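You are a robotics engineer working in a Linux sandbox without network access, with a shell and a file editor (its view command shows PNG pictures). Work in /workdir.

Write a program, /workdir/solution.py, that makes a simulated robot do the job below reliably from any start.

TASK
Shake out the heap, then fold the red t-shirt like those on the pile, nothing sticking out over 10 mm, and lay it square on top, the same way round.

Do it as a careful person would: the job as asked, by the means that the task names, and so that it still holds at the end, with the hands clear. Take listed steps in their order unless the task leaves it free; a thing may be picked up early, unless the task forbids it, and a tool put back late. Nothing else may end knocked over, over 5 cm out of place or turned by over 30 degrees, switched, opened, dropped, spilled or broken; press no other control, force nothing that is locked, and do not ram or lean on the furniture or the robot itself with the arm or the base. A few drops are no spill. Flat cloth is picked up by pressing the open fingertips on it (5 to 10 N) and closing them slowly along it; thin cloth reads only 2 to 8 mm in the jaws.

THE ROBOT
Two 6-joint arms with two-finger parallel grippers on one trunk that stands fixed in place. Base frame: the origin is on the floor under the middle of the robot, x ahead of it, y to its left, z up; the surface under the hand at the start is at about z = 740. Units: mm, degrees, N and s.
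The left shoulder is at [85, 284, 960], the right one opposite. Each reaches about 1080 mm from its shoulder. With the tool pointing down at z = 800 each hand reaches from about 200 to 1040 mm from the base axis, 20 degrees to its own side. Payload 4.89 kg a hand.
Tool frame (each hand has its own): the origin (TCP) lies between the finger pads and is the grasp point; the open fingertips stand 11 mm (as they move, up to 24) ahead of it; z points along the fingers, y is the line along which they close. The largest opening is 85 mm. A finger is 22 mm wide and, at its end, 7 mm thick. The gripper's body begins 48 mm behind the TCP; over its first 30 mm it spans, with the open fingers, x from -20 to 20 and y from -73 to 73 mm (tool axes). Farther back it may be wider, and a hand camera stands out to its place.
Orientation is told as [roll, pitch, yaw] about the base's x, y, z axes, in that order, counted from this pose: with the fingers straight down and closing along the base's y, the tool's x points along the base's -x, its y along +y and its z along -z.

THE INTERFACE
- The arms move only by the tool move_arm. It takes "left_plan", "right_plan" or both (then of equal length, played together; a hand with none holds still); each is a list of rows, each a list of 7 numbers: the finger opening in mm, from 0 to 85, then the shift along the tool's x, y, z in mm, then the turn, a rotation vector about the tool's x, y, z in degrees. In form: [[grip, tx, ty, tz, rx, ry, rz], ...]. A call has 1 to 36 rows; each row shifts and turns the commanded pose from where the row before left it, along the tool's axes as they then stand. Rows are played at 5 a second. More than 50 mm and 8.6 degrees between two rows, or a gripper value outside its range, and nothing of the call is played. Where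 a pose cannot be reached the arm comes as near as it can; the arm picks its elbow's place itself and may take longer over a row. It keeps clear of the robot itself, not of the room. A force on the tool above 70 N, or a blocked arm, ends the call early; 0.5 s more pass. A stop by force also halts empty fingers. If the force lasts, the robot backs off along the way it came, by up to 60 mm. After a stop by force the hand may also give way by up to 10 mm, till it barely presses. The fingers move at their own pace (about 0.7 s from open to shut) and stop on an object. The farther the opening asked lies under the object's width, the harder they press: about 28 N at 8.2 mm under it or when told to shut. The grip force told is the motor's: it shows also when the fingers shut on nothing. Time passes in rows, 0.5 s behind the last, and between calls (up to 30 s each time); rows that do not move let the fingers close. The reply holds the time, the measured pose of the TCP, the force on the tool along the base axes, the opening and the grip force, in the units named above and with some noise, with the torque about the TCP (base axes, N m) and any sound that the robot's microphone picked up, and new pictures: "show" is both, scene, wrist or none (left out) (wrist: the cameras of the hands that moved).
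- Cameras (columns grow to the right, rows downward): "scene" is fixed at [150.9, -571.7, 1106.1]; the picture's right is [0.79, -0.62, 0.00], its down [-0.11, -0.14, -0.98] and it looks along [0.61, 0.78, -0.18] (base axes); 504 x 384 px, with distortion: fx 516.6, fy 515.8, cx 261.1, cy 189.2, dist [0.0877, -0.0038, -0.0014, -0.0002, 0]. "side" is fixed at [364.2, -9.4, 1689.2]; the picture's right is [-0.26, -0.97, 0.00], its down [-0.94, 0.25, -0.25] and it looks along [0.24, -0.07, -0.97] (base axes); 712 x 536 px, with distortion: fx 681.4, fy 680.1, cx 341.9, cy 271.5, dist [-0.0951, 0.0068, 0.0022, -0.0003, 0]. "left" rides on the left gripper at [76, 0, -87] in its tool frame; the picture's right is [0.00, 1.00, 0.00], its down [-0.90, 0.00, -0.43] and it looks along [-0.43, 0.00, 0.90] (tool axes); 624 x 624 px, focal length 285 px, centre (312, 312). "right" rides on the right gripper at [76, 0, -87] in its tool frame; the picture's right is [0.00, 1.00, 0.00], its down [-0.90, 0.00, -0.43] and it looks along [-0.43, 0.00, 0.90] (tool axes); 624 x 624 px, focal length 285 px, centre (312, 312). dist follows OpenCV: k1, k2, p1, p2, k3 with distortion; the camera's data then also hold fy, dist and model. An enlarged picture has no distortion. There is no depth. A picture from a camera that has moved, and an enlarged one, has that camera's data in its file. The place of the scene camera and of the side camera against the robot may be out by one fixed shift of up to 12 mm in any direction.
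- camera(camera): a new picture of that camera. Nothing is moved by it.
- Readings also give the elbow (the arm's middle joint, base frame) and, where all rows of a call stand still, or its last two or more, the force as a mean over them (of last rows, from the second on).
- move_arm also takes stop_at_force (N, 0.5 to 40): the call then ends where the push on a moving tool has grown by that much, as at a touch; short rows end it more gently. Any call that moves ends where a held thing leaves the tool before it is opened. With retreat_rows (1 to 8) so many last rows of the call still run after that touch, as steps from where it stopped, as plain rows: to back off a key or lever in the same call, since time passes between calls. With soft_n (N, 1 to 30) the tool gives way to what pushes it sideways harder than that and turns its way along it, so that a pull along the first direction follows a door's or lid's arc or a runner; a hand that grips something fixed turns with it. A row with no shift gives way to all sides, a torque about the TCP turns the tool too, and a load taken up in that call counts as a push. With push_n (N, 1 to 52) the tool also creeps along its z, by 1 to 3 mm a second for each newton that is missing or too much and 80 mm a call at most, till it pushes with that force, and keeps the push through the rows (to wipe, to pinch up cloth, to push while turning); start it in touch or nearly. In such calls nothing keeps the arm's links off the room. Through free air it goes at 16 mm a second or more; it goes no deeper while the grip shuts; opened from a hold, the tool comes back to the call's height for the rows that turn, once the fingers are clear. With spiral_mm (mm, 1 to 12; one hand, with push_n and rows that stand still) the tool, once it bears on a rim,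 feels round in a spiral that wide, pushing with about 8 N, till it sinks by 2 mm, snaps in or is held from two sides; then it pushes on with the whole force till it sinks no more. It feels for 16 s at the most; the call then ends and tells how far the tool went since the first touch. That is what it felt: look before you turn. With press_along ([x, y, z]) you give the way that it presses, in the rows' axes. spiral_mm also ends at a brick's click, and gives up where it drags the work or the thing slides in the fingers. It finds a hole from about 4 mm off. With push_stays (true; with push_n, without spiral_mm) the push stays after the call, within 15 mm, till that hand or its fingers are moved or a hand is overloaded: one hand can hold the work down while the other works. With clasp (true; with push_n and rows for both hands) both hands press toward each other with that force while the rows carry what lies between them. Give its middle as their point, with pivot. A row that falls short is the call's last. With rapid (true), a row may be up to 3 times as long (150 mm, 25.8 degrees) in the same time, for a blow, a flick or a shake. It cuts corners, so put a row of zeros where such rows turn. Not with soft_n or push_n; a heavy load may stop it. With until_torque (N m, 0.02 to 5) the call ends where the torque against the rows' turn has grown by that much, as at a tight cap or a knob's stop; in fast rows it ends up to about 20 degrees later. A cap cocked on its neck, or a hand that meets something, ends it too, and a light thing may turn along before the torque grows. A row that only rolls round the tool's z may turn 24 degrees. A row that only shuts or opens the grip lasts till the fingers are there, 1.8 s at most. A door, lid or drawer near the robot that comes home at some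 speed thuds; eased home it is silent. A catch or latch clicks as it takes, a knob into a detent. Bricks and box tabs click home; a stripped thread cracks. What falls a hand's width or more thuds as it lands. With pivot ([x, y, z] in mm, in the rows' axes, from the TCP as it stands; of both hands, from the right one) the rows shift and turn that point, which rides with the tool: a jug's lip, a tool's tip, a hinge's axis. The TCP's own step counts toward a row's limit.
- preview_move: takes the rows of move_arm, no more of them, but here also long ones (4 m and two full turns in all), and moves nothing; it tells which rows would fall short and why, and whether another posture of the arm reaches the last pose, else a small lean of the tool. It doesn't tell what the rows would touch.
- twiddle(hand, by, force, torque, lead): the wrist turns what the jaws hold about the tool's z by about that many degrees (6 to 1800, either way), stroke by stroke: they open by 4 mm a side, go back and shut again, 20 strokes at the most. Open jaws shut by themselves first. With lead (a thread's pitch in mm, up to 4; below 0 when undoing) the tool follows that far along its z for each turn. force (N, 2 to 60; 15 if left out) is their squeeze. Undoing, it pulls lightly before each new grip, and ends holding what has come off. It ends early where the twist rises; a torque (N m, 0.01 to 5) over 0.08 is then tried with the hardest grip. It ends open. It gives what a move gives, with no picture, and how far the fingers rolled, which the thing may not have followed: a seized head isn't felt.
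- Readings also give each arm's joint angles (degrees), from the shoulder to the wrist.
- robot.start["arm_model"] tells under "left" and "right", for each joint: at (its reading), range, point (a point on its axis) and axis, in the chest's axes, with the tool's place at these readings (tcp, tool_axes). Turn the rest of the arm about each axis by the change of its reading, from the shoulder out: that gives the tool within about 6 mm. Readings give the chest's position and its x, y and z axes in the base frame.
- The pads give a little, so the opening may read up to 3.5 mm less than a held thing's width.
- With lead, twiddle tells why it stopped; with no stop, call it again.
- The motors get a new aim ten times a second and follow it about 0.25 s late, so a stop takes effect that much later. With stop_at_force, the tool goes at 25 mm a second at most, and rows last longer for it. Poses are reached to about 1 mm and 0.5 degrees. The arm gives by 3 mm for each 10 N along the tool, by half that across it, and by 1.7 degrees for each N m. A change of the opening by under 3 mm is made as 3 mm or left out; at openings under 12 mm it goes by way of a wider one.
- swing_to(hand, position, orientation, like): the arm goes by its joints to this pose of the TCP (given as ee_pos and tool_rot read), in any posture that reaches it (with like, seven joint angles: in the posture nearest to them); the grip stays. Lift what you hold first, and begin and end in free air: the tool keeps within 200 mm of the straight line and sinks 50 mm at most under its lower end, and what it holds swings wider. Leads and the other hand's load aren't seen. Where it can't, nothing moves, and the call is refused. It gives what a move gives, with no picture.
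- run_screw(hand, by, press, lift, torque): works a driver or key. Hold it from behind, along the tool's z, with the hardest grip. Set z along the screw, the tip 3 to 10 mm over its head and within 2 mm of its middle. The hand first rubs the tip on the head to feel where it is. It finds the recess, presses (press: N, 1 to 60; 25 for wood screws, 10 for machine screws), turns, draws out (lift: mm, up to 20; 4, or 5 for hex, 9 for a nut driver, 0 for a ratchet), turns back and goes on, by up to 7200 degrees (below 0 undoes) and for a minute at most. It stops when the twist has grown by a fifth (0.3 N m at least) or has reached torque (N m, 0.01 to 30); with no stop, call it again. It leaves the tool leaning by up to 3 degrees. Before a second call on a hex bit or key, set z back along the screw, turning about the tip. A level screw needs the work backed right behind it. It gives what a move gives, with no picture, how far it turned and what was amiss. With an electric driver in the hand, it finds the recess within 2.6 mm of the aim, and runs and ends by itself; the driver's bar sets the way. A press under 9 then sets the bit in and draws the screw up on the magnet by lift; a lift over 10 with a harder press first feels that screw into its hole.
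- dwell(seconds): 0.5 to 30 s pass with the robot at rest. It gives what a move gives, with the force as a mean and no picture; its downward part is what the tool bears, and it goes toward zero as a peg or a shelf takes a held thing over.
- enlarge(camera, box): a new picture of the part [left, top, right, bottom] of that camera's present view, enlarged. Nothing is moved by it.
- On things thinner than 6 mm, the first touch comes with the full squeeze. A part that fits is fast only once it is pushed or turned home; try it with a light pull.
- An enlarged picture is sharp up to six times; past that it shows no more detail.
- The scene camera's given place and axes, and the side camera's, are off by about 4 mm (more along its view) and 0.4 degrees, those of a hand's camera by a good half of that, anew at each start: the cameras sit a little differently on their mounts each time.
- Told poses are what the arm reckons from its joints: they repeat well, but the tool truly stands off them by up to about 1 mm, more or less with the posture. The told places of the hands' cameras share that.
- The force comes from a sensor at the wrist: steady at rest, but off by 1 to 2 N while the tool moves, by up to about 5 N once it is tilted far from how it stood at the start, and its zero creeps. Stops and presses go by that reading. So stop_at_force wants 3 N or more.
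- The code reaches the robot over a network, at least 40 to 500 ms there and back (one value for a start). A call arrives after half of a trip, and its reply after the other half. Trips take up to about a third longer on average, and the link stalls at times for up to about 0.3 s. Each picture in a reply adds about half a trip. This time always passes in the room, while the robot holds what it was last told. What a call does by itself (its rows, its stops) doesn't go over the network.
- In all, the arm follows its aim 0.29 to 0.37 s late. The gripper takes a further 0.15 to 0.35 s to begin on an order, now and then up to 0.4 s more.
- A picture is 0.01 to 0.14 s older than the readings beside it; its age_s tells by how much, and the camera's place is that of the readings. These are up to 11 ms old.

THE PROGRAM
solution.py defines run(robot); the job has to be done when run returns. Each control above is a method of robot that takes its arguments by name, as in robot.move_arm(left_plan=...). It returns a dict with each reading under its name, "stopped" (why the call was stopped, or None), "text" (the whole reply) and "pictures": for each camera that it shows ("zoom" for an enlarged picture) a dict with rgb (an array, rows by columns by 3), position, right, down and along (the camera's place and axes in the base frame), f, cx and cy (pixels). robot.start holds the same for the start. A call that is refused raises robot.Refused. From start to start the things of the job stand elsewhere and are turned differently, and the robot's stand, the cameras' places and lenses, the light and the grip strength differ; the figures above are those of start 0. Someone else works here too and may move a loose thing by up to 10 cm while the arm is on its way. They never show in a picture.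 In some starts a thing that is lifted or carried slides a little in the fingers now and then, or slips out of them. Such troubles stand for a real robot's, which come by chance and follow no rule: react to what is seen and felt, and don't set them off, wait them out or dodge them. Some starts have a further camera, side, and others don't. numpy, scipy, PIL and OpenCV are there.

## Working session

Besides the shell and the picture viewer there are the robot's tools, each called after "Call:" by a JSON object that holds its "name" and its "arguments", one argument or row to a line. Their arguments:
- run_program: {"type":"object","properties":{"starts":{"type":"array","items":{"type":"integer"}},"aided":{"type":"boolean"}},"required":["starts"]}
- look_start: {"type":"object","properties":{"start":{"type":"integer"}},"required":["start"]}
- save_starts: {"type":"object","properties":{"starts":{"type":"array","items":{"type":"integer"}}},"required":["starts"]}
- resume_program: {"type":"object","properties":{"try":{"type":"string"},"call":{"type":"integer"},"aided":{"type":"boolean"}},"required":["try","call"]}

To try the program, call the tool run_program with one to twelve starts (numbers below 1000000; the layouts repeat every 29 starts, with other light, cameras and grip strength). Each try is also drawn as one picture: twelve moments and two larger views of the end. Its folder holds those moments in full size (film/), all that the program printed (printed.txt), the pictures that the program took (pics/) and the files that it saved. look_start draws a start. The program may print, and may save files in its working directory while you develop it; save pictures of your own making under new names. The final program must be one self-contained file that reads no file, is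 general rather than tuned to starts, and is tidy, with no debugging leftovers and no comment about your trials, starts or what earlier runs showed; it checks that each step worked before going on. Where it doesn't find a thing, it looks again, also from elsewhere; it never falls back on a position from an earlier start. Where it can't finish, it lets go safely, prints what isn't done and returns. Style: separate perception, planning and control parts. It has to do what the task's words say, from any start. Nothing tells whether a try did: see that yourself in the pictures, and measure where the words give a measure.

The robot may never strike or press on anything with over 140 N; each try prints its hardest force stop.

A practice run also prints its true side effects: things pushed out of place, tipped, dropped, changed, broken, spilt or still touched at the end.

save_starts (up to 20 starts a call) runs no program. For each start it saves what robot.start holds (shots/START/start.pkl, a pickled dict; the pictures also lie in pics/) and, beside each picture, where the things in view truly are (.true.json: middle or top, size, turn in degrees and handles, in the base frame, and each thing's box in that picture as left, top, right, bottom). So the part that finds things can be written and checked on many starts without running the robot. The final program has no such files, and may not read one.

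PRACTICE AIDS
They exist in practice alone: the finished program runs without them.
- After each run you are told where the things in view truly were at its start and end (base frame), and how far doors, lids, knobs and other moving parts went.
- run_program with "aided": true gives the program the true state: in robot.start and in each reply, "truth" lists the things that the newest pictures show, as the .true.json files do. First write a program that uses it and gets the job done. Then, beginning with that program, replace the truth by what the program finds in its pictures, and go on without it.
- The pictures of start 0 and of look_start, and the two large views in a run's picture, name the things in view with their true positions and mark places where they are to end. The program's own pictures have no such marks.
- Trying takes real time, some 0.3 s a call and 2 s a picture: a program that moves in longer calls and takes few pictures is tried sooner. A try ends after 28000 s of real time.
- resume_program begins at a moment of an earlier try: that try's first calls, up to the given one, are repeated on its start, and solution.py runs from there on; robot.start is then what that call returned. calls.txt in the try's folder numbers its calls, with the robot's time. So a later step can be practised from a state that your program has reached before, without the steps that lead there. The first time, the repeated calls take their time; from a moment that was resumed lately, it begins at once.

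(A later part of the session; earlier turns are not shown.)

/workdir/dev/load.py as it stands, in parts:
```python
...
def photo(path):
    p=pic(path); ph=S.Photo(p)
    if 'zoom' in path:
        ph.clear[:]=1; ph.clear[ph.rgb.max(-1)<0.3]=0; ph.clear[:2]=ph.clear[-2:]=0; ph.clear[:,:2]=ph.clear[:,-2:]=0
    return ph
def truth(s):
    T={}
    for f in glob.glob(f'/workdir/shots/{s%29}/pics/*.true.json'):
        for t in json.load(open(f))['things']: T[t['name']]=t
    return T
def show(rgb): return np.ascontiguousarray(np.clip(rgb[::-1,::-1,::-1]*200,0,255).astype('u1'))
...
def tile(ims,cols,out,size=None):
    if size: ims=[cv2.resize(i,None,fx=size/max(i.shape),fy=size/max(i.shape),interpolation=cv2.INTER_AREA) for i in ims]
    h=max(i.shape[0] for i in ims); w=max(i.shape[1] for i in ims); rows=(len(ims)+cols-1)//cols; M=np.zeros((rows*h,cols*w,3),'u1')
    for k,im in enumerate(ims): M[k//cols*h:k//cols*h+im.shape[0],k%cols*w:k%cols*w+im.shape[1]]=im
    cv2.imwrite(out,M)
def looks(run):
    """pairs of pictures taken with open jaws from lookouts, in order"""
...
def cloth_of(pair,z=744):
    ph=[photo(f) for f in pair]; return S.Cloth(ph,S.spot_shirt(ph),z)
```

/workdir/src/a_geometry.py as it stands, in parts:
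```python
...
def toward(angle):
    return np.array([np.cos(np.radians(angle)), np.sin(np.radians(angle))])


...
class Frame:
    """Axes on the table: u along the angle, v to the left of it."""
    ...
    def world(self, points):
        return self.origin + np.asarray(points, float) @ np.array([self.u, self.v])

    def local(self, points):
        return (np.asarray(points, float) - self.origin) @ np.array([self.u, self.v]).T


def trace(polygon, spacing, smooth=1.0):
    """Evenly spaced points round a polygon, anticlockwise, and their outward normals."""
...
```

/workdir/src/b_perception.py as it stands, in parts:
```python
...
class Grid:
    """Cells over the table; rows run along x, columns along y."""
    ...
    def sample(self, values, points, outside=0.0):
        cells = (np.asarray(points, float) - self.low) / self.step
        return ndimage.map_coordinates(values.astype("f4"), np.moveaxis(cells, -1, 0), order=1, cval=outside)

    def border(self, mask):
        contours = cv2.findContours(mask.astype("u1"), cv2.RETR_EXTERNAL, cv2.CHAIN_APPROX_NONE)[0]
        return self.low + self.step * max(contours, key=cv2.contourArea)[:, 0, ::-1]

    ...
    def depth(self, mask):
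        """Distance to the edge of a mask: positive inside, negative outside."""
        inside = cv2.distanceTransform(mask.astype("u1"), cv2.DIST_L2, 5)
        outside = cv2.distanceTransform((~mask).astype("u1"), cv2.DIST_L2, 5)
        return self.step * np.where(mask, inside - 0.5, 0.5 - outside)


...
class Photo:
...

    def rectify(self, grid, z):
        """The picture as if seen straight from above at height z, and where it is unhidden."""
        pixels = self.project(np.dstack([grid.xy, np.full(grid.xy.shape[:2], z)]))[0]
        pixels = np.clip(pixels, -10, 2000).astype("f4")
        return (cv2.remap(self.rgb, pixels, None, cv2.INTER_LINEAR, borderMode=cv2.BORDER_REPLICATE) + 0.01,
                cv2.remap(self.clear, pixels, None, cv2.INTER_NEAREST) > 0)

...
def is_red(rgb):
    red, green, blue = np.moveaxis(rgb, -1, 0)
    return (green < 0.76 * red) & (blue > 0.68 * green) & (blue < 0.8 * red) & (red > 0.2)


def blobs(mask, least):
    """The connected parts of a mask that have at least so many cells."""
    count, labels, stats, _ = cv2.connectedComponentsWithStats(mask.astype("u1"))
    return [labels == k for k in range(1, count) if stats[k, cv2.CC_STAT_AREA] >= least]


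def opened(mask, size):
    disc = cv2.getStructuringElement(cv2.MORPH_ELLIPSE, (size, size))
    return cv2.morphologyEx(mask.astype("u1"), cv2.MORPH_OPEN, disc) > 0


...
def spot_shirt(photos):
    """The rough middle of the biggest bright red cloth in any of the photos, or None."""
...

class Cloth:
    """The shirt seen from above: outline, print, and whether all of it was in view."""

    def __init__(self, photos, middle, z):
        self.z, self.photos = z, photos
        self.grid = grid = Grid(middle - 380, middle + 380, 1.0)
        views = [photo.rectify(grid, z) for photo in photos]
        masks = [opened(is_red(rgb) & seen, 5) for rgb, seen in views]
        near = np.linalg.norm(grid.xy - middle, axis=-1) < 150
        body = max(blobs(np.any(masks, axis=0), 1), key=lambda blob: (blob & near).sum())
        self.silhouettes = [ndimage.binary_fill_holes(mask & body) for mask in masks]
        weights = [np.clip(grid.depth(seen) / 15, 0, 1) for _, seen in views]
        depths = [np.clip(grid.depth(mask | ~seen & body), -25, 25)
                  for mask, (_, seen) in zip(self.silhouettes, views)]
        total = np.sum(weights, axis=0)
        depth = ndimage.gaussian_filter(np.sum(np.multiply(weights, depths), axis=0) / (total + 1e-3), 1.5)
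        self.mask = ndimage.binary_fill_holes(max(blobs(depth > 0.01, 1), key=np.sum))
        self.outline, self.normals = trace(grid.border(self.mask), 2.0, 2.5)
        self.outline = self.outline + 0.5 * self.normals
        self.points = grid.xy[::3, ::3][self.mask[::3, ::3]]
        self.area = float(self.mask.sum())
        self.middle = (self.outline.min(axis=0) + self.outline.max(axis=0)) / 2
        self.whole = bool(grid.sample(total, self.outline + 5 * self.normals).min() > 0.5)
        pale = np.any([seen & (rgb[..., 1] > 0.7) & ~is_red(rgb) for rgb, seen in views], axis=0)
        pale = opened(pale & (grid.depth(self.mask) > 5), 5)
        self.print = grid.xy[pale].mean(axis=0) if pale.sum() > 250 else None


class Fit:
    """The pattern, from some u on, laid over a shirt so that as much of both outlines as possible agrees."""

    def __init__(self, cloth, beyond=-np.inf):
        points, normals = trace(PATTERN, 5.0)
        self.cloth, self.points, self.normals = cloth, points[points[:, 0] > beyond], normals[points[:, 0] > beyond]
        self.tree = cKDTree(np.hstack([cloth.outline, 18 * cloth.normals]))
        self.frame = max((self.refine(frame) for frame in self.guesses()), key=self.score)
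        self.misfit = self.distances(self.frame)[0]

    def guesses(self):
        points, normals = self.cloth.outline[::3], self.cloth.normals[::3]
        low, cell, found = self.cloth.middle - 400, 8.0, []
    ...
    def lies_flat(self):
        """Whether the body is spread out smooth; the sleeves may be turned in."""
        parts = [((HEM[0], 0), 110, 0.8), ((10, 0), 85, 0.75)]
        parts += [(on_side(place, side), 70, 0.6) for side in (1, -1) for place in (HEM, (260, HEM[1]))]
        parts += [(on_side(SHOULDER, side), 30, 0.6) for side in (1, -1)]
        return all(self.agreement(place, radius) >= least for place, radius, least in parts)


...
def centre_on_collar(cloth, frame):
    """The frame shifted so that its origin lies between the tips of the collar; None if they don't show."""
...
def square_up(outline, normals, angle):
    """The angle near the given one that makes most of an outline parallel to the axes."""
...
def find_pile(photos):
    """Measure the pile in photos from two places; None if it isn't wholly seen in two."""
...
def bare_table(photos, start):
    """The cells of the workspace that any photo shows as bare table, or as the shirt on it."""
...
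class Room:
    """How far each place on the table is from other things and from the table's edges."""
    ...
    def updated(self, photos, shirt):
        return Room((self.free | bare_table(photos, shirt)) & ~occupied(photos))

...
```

View /workdir/pics/m1.png

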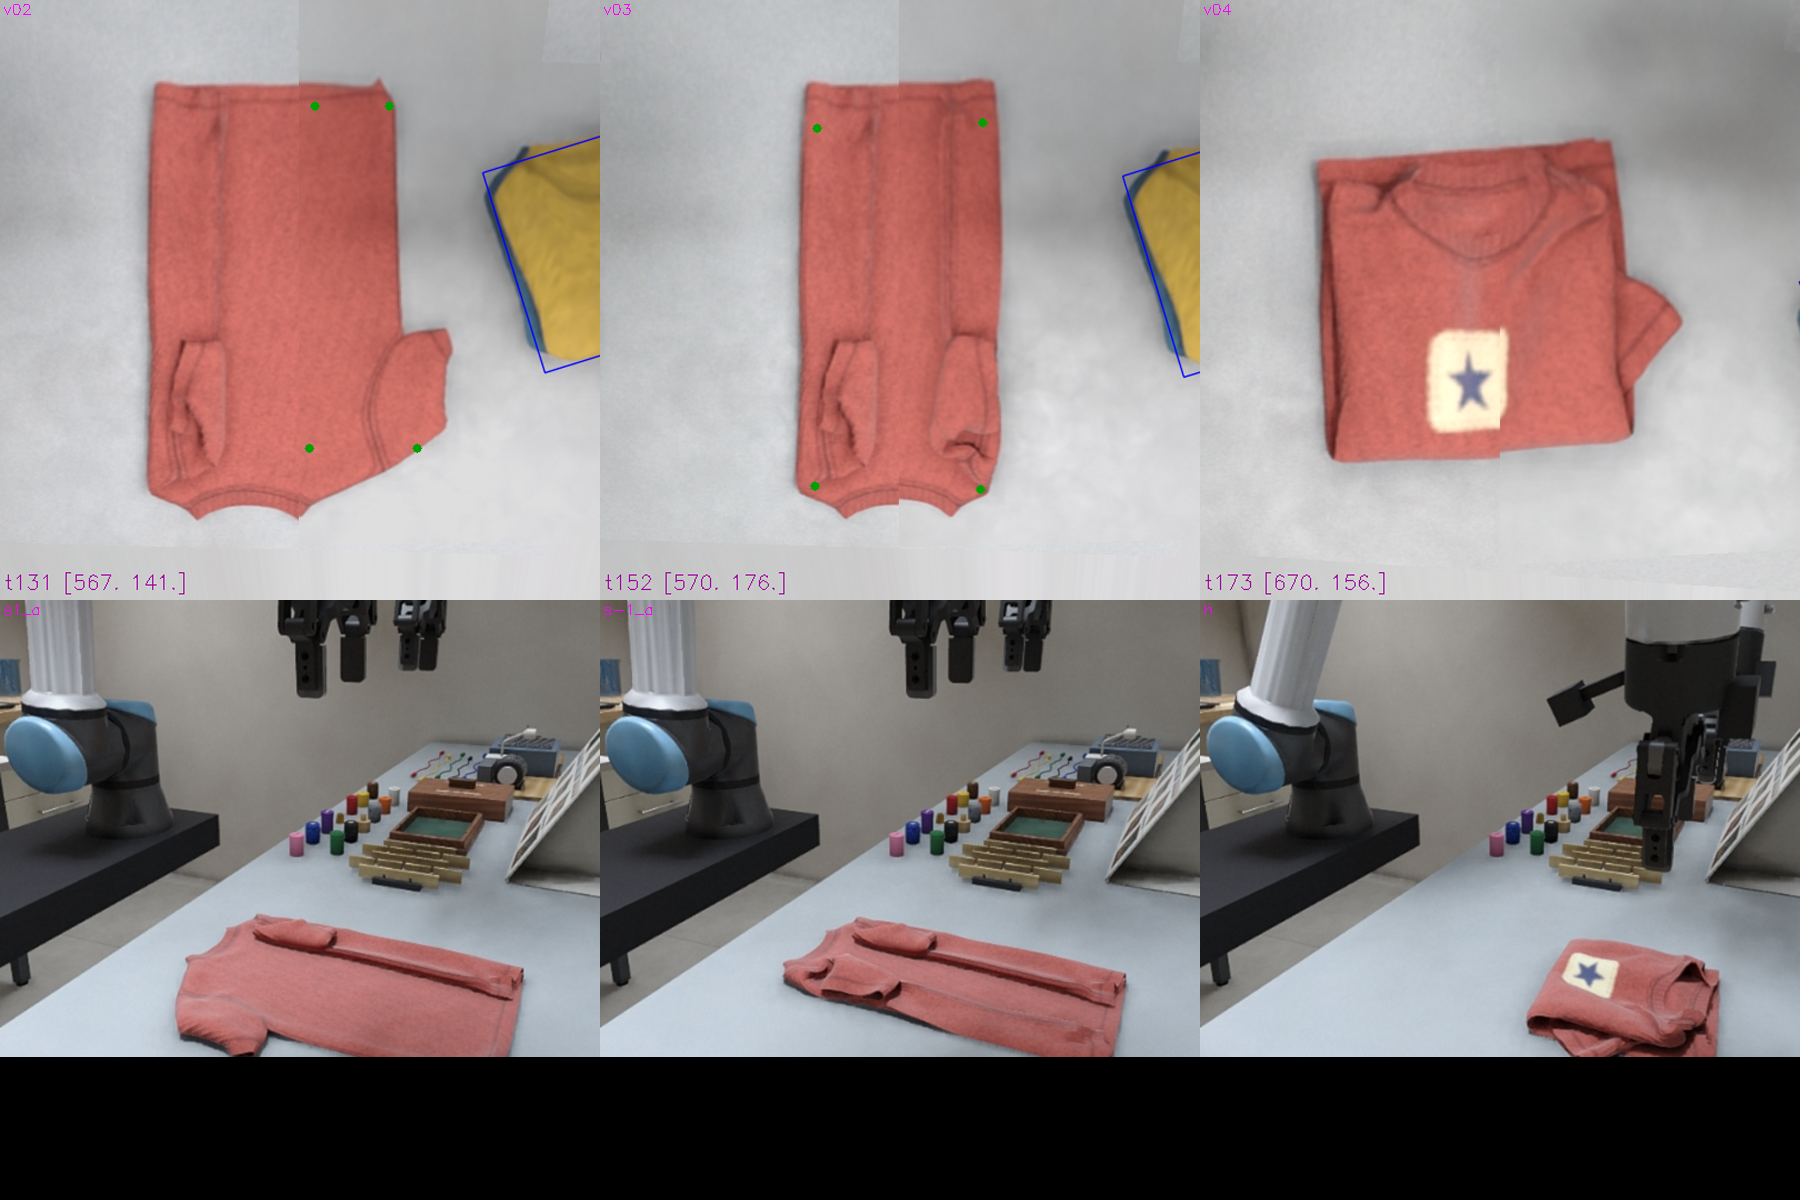

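```bash
cd /workdir; cat > dev/t14.py <<'E'
import sys; sys.path.insert(0,'dev')
from load import *
run=sys.argv[1]; P=f'runs/{run}/pics/'
ph=[photo(P+f'00{k}_{h}.png') for k in (1,2,3) for h in ('left','right')]
shirt=S.spot_shirt(ph); room=S.Room(S.bare_table(ph,shirt)); ims=[]
def im(room,p):
    rgb,seen=p.rectify(S.WORKSPACE,740); o=show(rgb*seen[...,None]); m=room.free[::-1,::-1]; o[m]=(0.6*o[m]+[0,90,0]).astype('u1'); return o
ims.append(im(room,ph[3]))
for pair in looks(run)[:6]:
    p=[photo(f) for f in pair]; m=S.spot_shirt(p)
    if m is None: continue
    room=room.updated(p,m); ims.append(im(room,p[1]))
tile(ims,4,'pics/m1.png',480)
E
python3 dev/t14.py 018_start4; python3 - <<'E'
import sys; sys.path.insert(0,'/workdir/dev')
from load import *
ims=[]
for run,k in (('018_start9','064'),('018_start22','005'),('018_start0','005')):
    ph=[photo(f'/workdir/runs/{run}/pics/{k}_{h}.png') for h in ('left','right')]
    p=S.find_pile(ph); print(p)
    g=S.Grid((-130,-130),(130,130),0.5); g.xy=p.frame.world(g.xy)
    for q in ph: ims.append(show(q.rectify(g,p.top-4)[0]))
tile(ims,4,'/workdir/pics/m2.png',480)
E
```

```text
Pile(frame=Frame(origin=array([ 615.81085381, -134.91613819]), angle=np.float64(17.06156284583909)), length=np.float64(189.1707912447592), width=np.float64(172.89202058513547), top=781.69541011473)
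Pile(frame=Frame(origin=array([ 539.02791193, -188.4351737 ]), angle=np.float64(18.262676484937458)), length=np.float64(188.53987168080232), width=np.float64(172.03182928043066), top=783.8547559007505)
Pile(frame=Frame(origin=array([ 615.98818388, -206.47456968]), angle=np.float64(17.326017118677356)), length=np.float64(188.54353662244768), width=np.float64(171.6260721493585), top=785.5316622313975)
```

View /workdir/pics/m1.png

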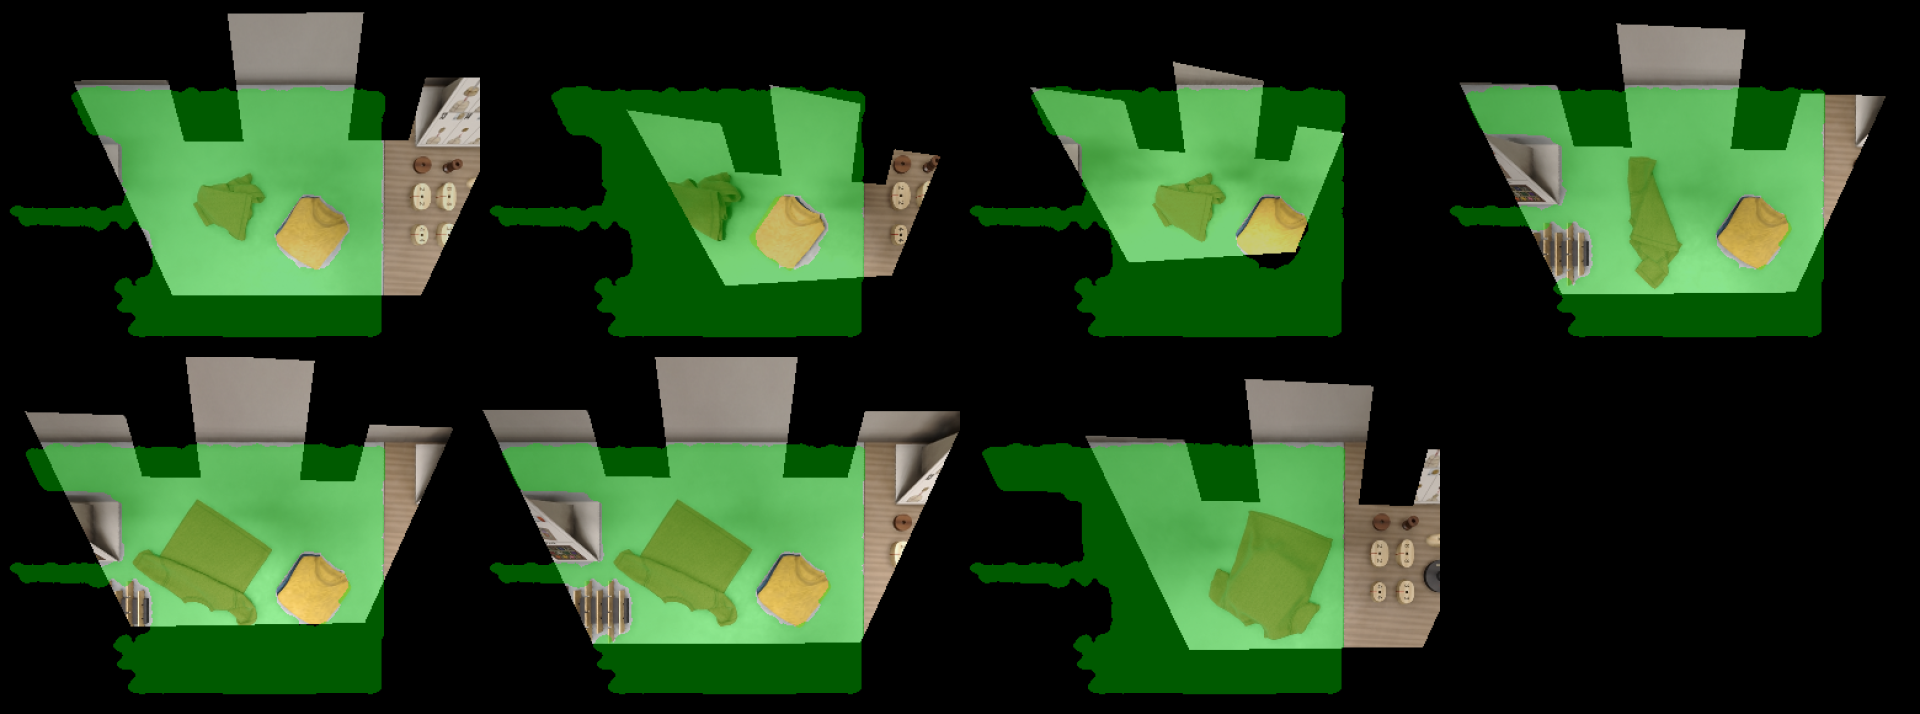

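View /workdir/pics/m2.png

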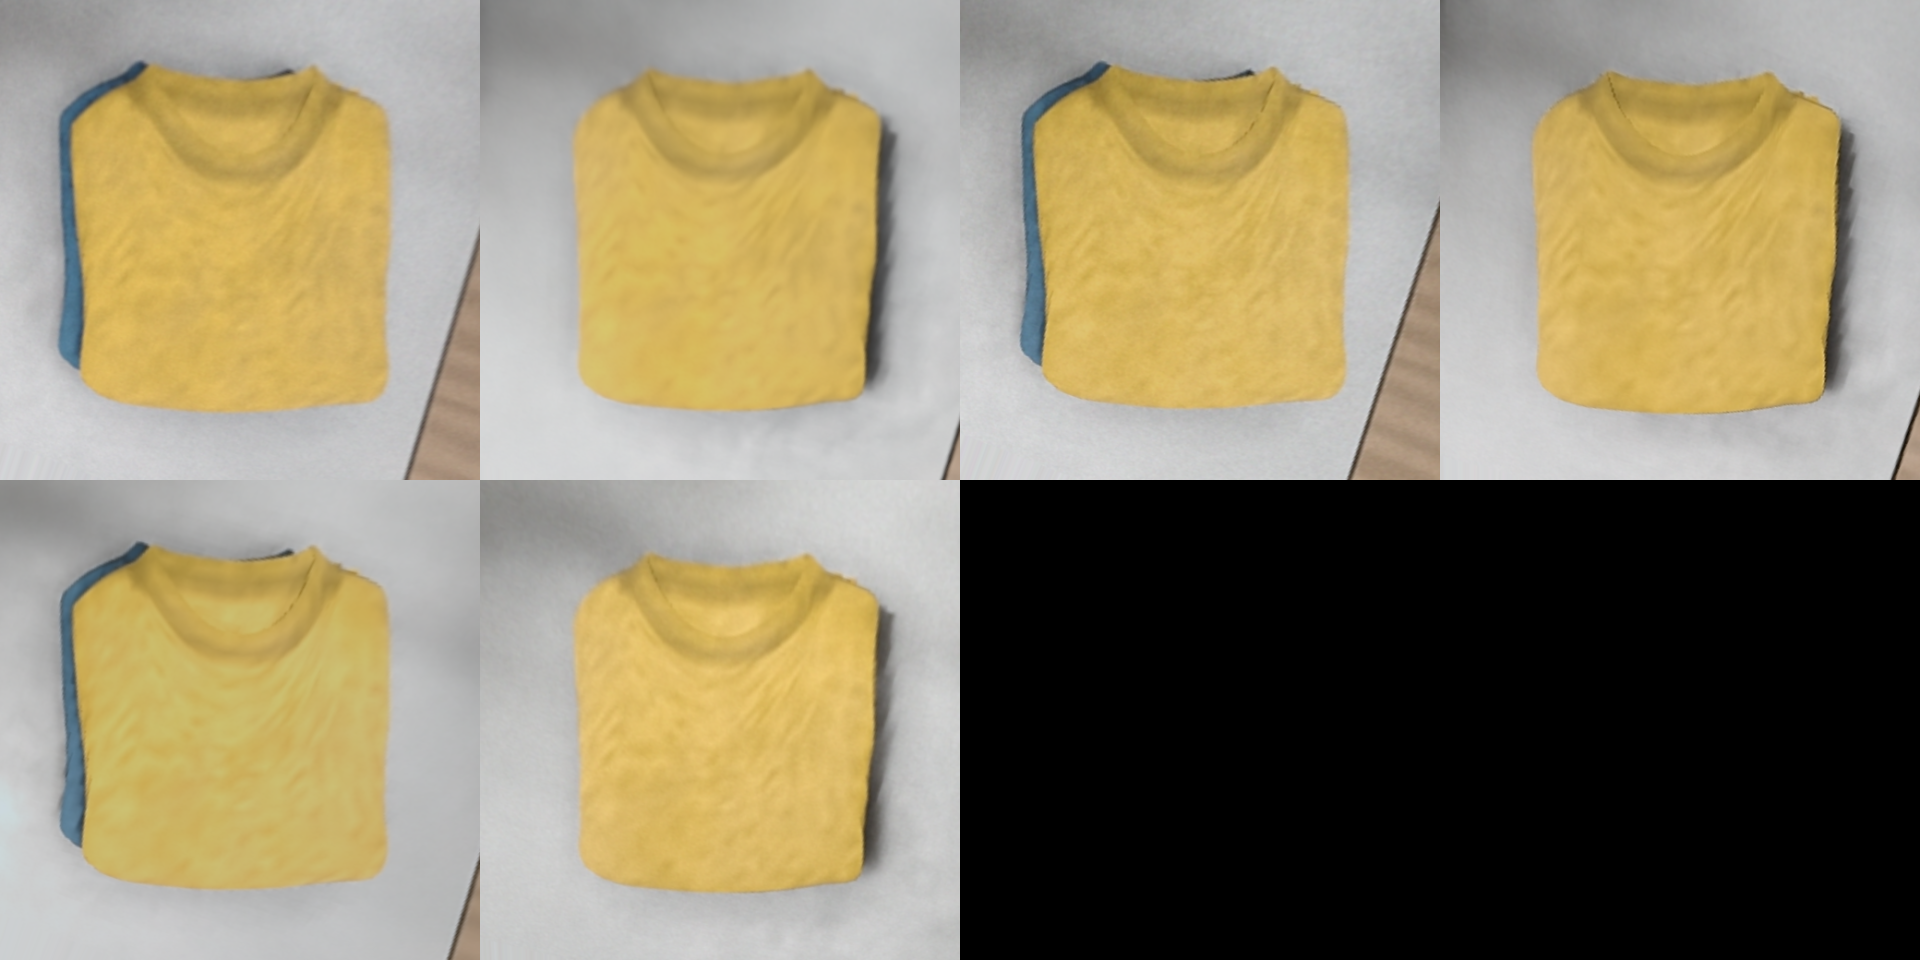

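```bash
cd /workdir; grep -l -E "SLIPPED|left the tool|MISSED" runs/*/log.txt runs/*/printed.txt 2>/dev/null; grep -h -E "left the tool|MISSED" runs/*/log.txt runs/*/printed.txt | cut -c1-250 | head; grep -h -B2 -m1 "SLIPPED" runs/*/log.txt | cut -c1-220 | head -20; ls runs | wc -l; cat dev/t12.py; python3 - <<'E'
import sys; sys.path.insert(0,'/workdir/dev')
from load import *
for s in range(29):
    T=truth(s); y=[t for n,t in T.items() if 'yellow t-shirt' in n]; r=[t for n,t in T.items() if 'red t-shirt' in n]
    print(s, y and (y[0].get('centre') or y[0].get('middle')), y and y[0].get('turn'), r and r[0].get('centre'), list(y[0].keys()) if s==0 else '')
E
```

```text
runs/005_start8/log.txt
move 9 {} t 31.4 real 56.7 stop stopped in row 9 (right hand): the held thing left the tool; the commanded pose is now the measured one ('left', [619.1, 171.0, 1200.1], [-0.2, 0.0, 61.1], 3.2, [0.1, 0.3, -0.6]) ('right', [620.3, -49.5, 1190.8], [0.0,
52
import sys,time; sys.path.insert(0,'dev')
from load import *
np.set_printoptions(precision=0,suppress=True)
L=looks('017_start21')
for k,p in enumerate(L):
    try: cl=cloth_of(p)
    except Exception as e: continue
    fit=S.Fit(cl); print(k,cl.area,fit.lies_flat(),fit.shows_yoke(),S.find_hem(cl) is not None,fit.shows_yoke() and [h.edge for h in S.sleeve_holds(fit)])
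cl=cloth_of(L[-6]); fr=S.centre_on_collar(cl,S.Fit(cl).frame); print(fr)
for lean in (35,55):
    S.VARIANT['lean']=lean; print([S.assign(S.side_fold_tracks(cl,fr,s,89))[1] for s in (1,-1)])
    c2=cloth_of(L[-4]); f2=S.centre_on_collar(c2,fr); print(f2,S.assign(S.half_fold_tracks(c2,f2))[1])
ph=[photo(f) for f in L[2]]; room=S.Room(S.bare_table([photo(f) for f in sorted(glob.glob('runs/017_start21/pics/00[123]_[lr]*.png'))],np.array([660,40])))
cl=cloth_of(L[1]); print(S.plan_spread(room,S.single_spread(S.heap_holds(cl)[0]))[1])
0 [618.0, -203.0, 770.0] None [722.0, 109.0, 763.0] ['name', 'centre', 'size', 'yaw', 'tilt', 'foot_top_z']
1 [814.0, -159.0, 770.0] None [745.0, 161.0, 763.0] 
2 [793.0, -260.0, 770.0] None [677.0, -40.0, 763.0] 
3 [738.0, -488.0, 770.0] None [847.0, -238.0, 763.0] 
4 [566.0, -255.0, 770.0] None [653.0, 1.0, 763.0] 
5 [817.0, -389.0, 770.0] None [682.0, -199.0, 763.0] 
6 [699.0, -337.0, 770.0] None [777.0, -67.0, 763.0] 
7 [769.0, -291.0, 770.0] None [717.0, -62.0, 763.0] 
8 [660.0, -244.0, 770.0] None [634.0, 61.0, 763.0] 
9 [617.0, -132.0, 770.0] None [677.0, 174.0, 763.0] 
10 [714.0, -298.0, 770.0] None [609.0, -108.0, 763.0] 
11 [650.0, -308.0, 770.0] None [586.0, 11.0, 763.0] 
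12 [602.0, -345.0, 770.0] None [606.0, -90.0, 763.0] 
13 [610.0, -224.0, 770.0] None [723.0, 85.0, 763.0] 
14 [754.0, -336.0, 770.0] None [634.0, -43.0, 763.0] 
15 [789.0, -280.0, 770.0] None [700.0, -64.0, 763.0] 
16 [709.0, -271.0, 770.0] None [789.0, -52.0, 763.0] 
17 [765.0, -111.0, 770.0] None [731.0, 107.0, 763.0] 
18 [684.0, -238.0, 770.0] None [600.0, -18.0, 763.0] 
19 [729.0, -192.0, 770.0] None [670.0, 78.0, 763.0] 
20 [783.0, -251.0, 770.0] None [703.0, 7.0, 763.0] 
21 [597.0, -225.0, 770.0] None [659.0, 38.0, 763.0] 
22 [542.0, -186.0, 770.0] None [667.0, 97.0, 763.0] 
23 [589.0, -250.0, 770.0] None [689.0, -12.0, 763.0] 
24 [607.0, -323.0, 770.0] None [630.0, -126.0, 763.0] 
25 [644.0, -246.0, 770.0] None [761.0, 12.0, 763.0] 
26 [805.0, -303.0, 770.0] None [791.0, -71.0, 763.0] 
27 [727.0, -259.0, 770.0] None [707.0, -58.0, 763.0] 
28 [757.0, -364.0, 770.0] None [761.0, -69.0, 763.0] 
```

```bash
cd /workdir; cp -r src dev/src_021; python3 - <<'E'
p='src/b_perception.py'; s=open(p).read()
old=s[s.index('class Cloth:'):s.index('class Fit:')]
new='''class Cloth:
    """The shirt seen from above: outline, print, and whether all of it was in view.

    Each edge is taken mostly from the camera that looks straightest down on it.
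    """

    def __init__(self, photos, middle, z):
        self.z, self.photos = z, photos
        self.grid = grid = Grid(middle - 380, middle + 380, 1.0)
        views = [photo.rectify(grid, z) for photo in photos]
        masks = [opened(is_red(rgb) & seen, 5) for rgb, seen in views]
        near = np.linalg.norm(grid.xy - middle, axis=-1) < 150
        body = max(blobs(np.any(masks, axis=0), 1), key=lambda blob: (blob & near).sum())
        sights = [np.clip(grid.depth(seen) / 15, 0, 1) for _, seen in views]
        weights = [sight * (np.exp(-(photo.slant(grid.xy, z) / 0.4) ** 2) + 0.01) for sight, photo in zip(sights, photos)]
        depths = [np.clip(grid.depth(ndimage.binary_fill_holes(mask & body) | ~seen & body), -25, 25)
                  for mask, (_, seen) in zip(masks, views)]
        depth = np.sum(np.multiply(weights, depths), axis=0) / (np.sum(weights, axis=0) + 1e-6)
        self.mask = ndimage.binary_fill_holes(max(blobs(ndimage.gaussian_filter(depth, 1.5) > 0.01, 1), key=np.sum))
        self.outline, self.normals = trace(grid.border(self.mask), 2.0, 2.5)
        self.outline = self.outline + 0.5 * self.normals
        self.points = grid.xy[::3, ::3][self.mask[::3, ::3]]
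        self.area = float(self.mask.sum())
        self.middle = (self.outline.min(axis=0) + self.outline.max(axis=0)) / 2
        self.whole = bool(grid.sample(np.sum(sights, axis=0), self.outline + 5 * self.normals).min() > 0.5)
        pale = np.any([seen & (rgb[..., 1] > 0.7) & ~is_red(rgb) for rgb, seen in views], axis=0)
        pale = opened(pale & (grid.depth(self.mask) > 5), 5)
        self.print = grid.xy[pale].mean(axis=0) if pale.sum() > 250 else None

    def farthest(self, direction):
        return self.outline[np.argmax(self.outline @ direction)]

    def edge_along(self, point, outward):
        """Where a ray from a point of the shirt leaves it."""
        ray = point + np.arange(0, 300.0)[:, None] * outward
        inside = np.nonzero(self.grid.sample(self.mask, ray) > 0.5)[0]
        if not len(inside):
            return np.array(point, float)
        gaps = np.nonzero(np.diff(inside) > 3)[0]
        return ray[inside[gaps[0]] if len(gaps) else inside[-1]]

    def half_width(self, frame, u, side):
        """How far the edge lies to one side of the frame's u axis."""
        return side * frame.local(self.edge_along(frame.world((u, 0)), side * frame.v))[1]

    def end(self, frame, v):
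        """How far along the frame's u axis the shirt reaches at some v, seen from the hem's half."""
        return frame.local(self.edge_along(frame.world((300, v)), frame.u))[0]


'''
s=s.replace(old,new)
s=s.replace('''    def rectify(self, grid, z):''','''    def slant(self, points, z):
        """The tangent of the angle from the vertical under which the camera sees these places."""
        return np.linalg.norm(points - self.place[:2], axis=-1) / (self.place[2] - z)

    def rectify(self, grid, z):''')
s=s.replace('''        return self.step * np.where(mask, inside - 0.5, 0.5 - outside)''','''        return self.step * np.clip(np.where(mask, inside - 0.5, 0.5 - outside), -1000, 1000)''')
open(p,'w').write(s)
E
cat > dev/t15.py <<'E'
import sys; sys.path.insert(0,'dev')
from load import *
np.set_printoptions(precision=0,suppress=True)
for run,ks in (('018_start9',[(-1,796),(-2,754)]),('021_start9',[(-1,754)]),('017_start21',[(-1,796),(-2,754)])):
    L=looks(run)
    for k,z in ks:
        c=cloth_of(L[k],z); f,size=S.square_up(c.outline,c.normals,10); P=f.local(c.outline)
        print(run,k,f,size,'print',f.local(c.print))
        for sd in (1,-1): print('  side',[int((sd*P[abs(P[:,0]-u)<3,1]).max()) for u in range(-80,81,20)])
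        for sd in (1,-1): print('  end',[int((sd*P[abs(P[:,1]-v)<3,0]).max()) for v in range(-80,81,10)])
for run in ('018_start0','018_start22','018_start9'):
    L=[p for p in looks(run)]
    for p in L:
        try: c=cloth_of(p)
        except Exception: continue
        if 60000<c.area<75000:
            f=S.centre_on_collar(c,S.Frame(c.middle-195*S.toward(-10 if '22' in run else 0),-10 if '22' in run else 0))
            for sd in (1,-1): print(run,[int(c.half_width(f,u,sd)) for u in (28,45,70,100,130,160,200,240,280,320,360)],c.end(f,0))
        if c.area>105000: fit=S.Fit(c); print(run,'flat',fit.lies_flat(),[int(c.half_width(fit.frame,u,sd)) for sd in (1,-1) for u in (82,250,360)],c.end(fit.frame,0))
E
python3 dev/t15.py
```

```text
018_start9 -1 Frame(origin=array([ 612., -140.]), angle=np.float64(18.311219875040766)) [192. 200.] print [-45.  14.]
  side [98, 99, 99, 99, 96, 96, 98, 98, 91]
  side [99, 98, 98, 98, 97, 95, 90, 89, 89]
  end [84, 81, 83, 86, 93, 92, 89, 86, 84, 85, 86, 88, 90, 95, 93, 92, 93]
  end [89, 91, 92, 93, 94, 94, 95, 95, 95, 95, 95, 94, 93, 92, 90, 89, 87]
018_start9 -2 Frame(origin=array([671., 172.]), angle=np.float64(0.5975840348229093)) [194. 201.] print [-40.  17.]
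  side [98, 99, 99, 99, 98, 98, 97, 100, 94]
  side [98, 99, 99, 99, 100, 99, 99, 98, 96]
  end [82, 82, 82, 89, 96, 94, 89, 86, 84, 83, 83, 83, 83, 86, 84, 85, 87]
  end [91, 91, 93, 94, 95, 96, 96, 95, 96, 96, 96, 96, 96, 95, 95, 94, 93]
021_start9 -1 Frame(origin=array([670., 156.]), angle=np.float64(3.8656649305471857)) [185. 218.] print [-46.  26.]
  side [108, 108, 108, 107, 107, 105, 103, 102, 103]
  side [76, 78, 94, 108, 96, 78, 77, 77, 75]
  end [58, 91, 92, 92, 91, 90, 90, 91, 91, 91, 90, 90, 90, 90, 89, 90, 90]
  end [73, 89, 90, 90, 90, 90, 91, 91, 92, 92, 92, 92, 92, 91, 91, 91, 91]
017_start21 -1 Frame(origin=array([ 590., -223.]), angle=np.float64(-8.538142227288187)) [191. 185.] print [-51.   4.]
  side [89, 92, 90, 88, 86, 83, 80, 81, 87]
  side [87, 91, 92, 92, 91, 90, 87, 86, 83]
  end [93, 93, 93, 91, 91, 90, 90, 89, 87, 87, 86, 91, 94, 95, 95, 91, 86]
  end [95, 95, 94, 94, 94, 94, 94, 94, 94, 94, 93, 92, 91, 90, 88, 87, 85]
017_start21 -2 Frame(origin=array([625.,  58.]), angle=np.float64(-8.54507571062074)) [192. 188.] print [-55.   2.]
  side [89, 91, 92, 93, 93, 93, 92, 91, 91]
  side [89, 90, 92, 92, 92, 93, 93, 92, 90]
  end [95, 96, 94, 92, 92, 93, 92, 92, 91, 91, 91, 90, 90, 92, 93, 93, 94]
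  end [94, 94, 94, 94, 95, 95, 95, 96, 96, 95, 95, 95, 94, 94, 94, 93, 93]
018_start0 flat True [171, 145, 140, 184, 143, 139] 386.0
018_start0 [86, 86, 87, 86, 85, 86, 88, 89, 90, 89, 88] 389.0
018_start0 [86, 87, 87, 87, 85, 85, 86, 88, 88, 87, 86] 389.0
018_start22 flat True [175, 147, 144, 175, 144, 145] 388.99999999999994
018_start22 [87, 90, 89, 88, 86, 86, 87, 87, 87, 86, 83] 386.9999999999999
018_start22 [91, 90, 93, 92, 92, 92, 94, 92, 92, 90, 88] 386.9999999999999
018_start9 flat True [169, 145, 144, 183, 146, 146] 388.00000000000006
018_start9 [92, 94, 93, 91, 88, 87, 87, 87, 87, 86, 82] 388.0
018_start9 [93, 96, 100, 100, 99, 98, 98, 99, 99, 97, 93] 388.0
```

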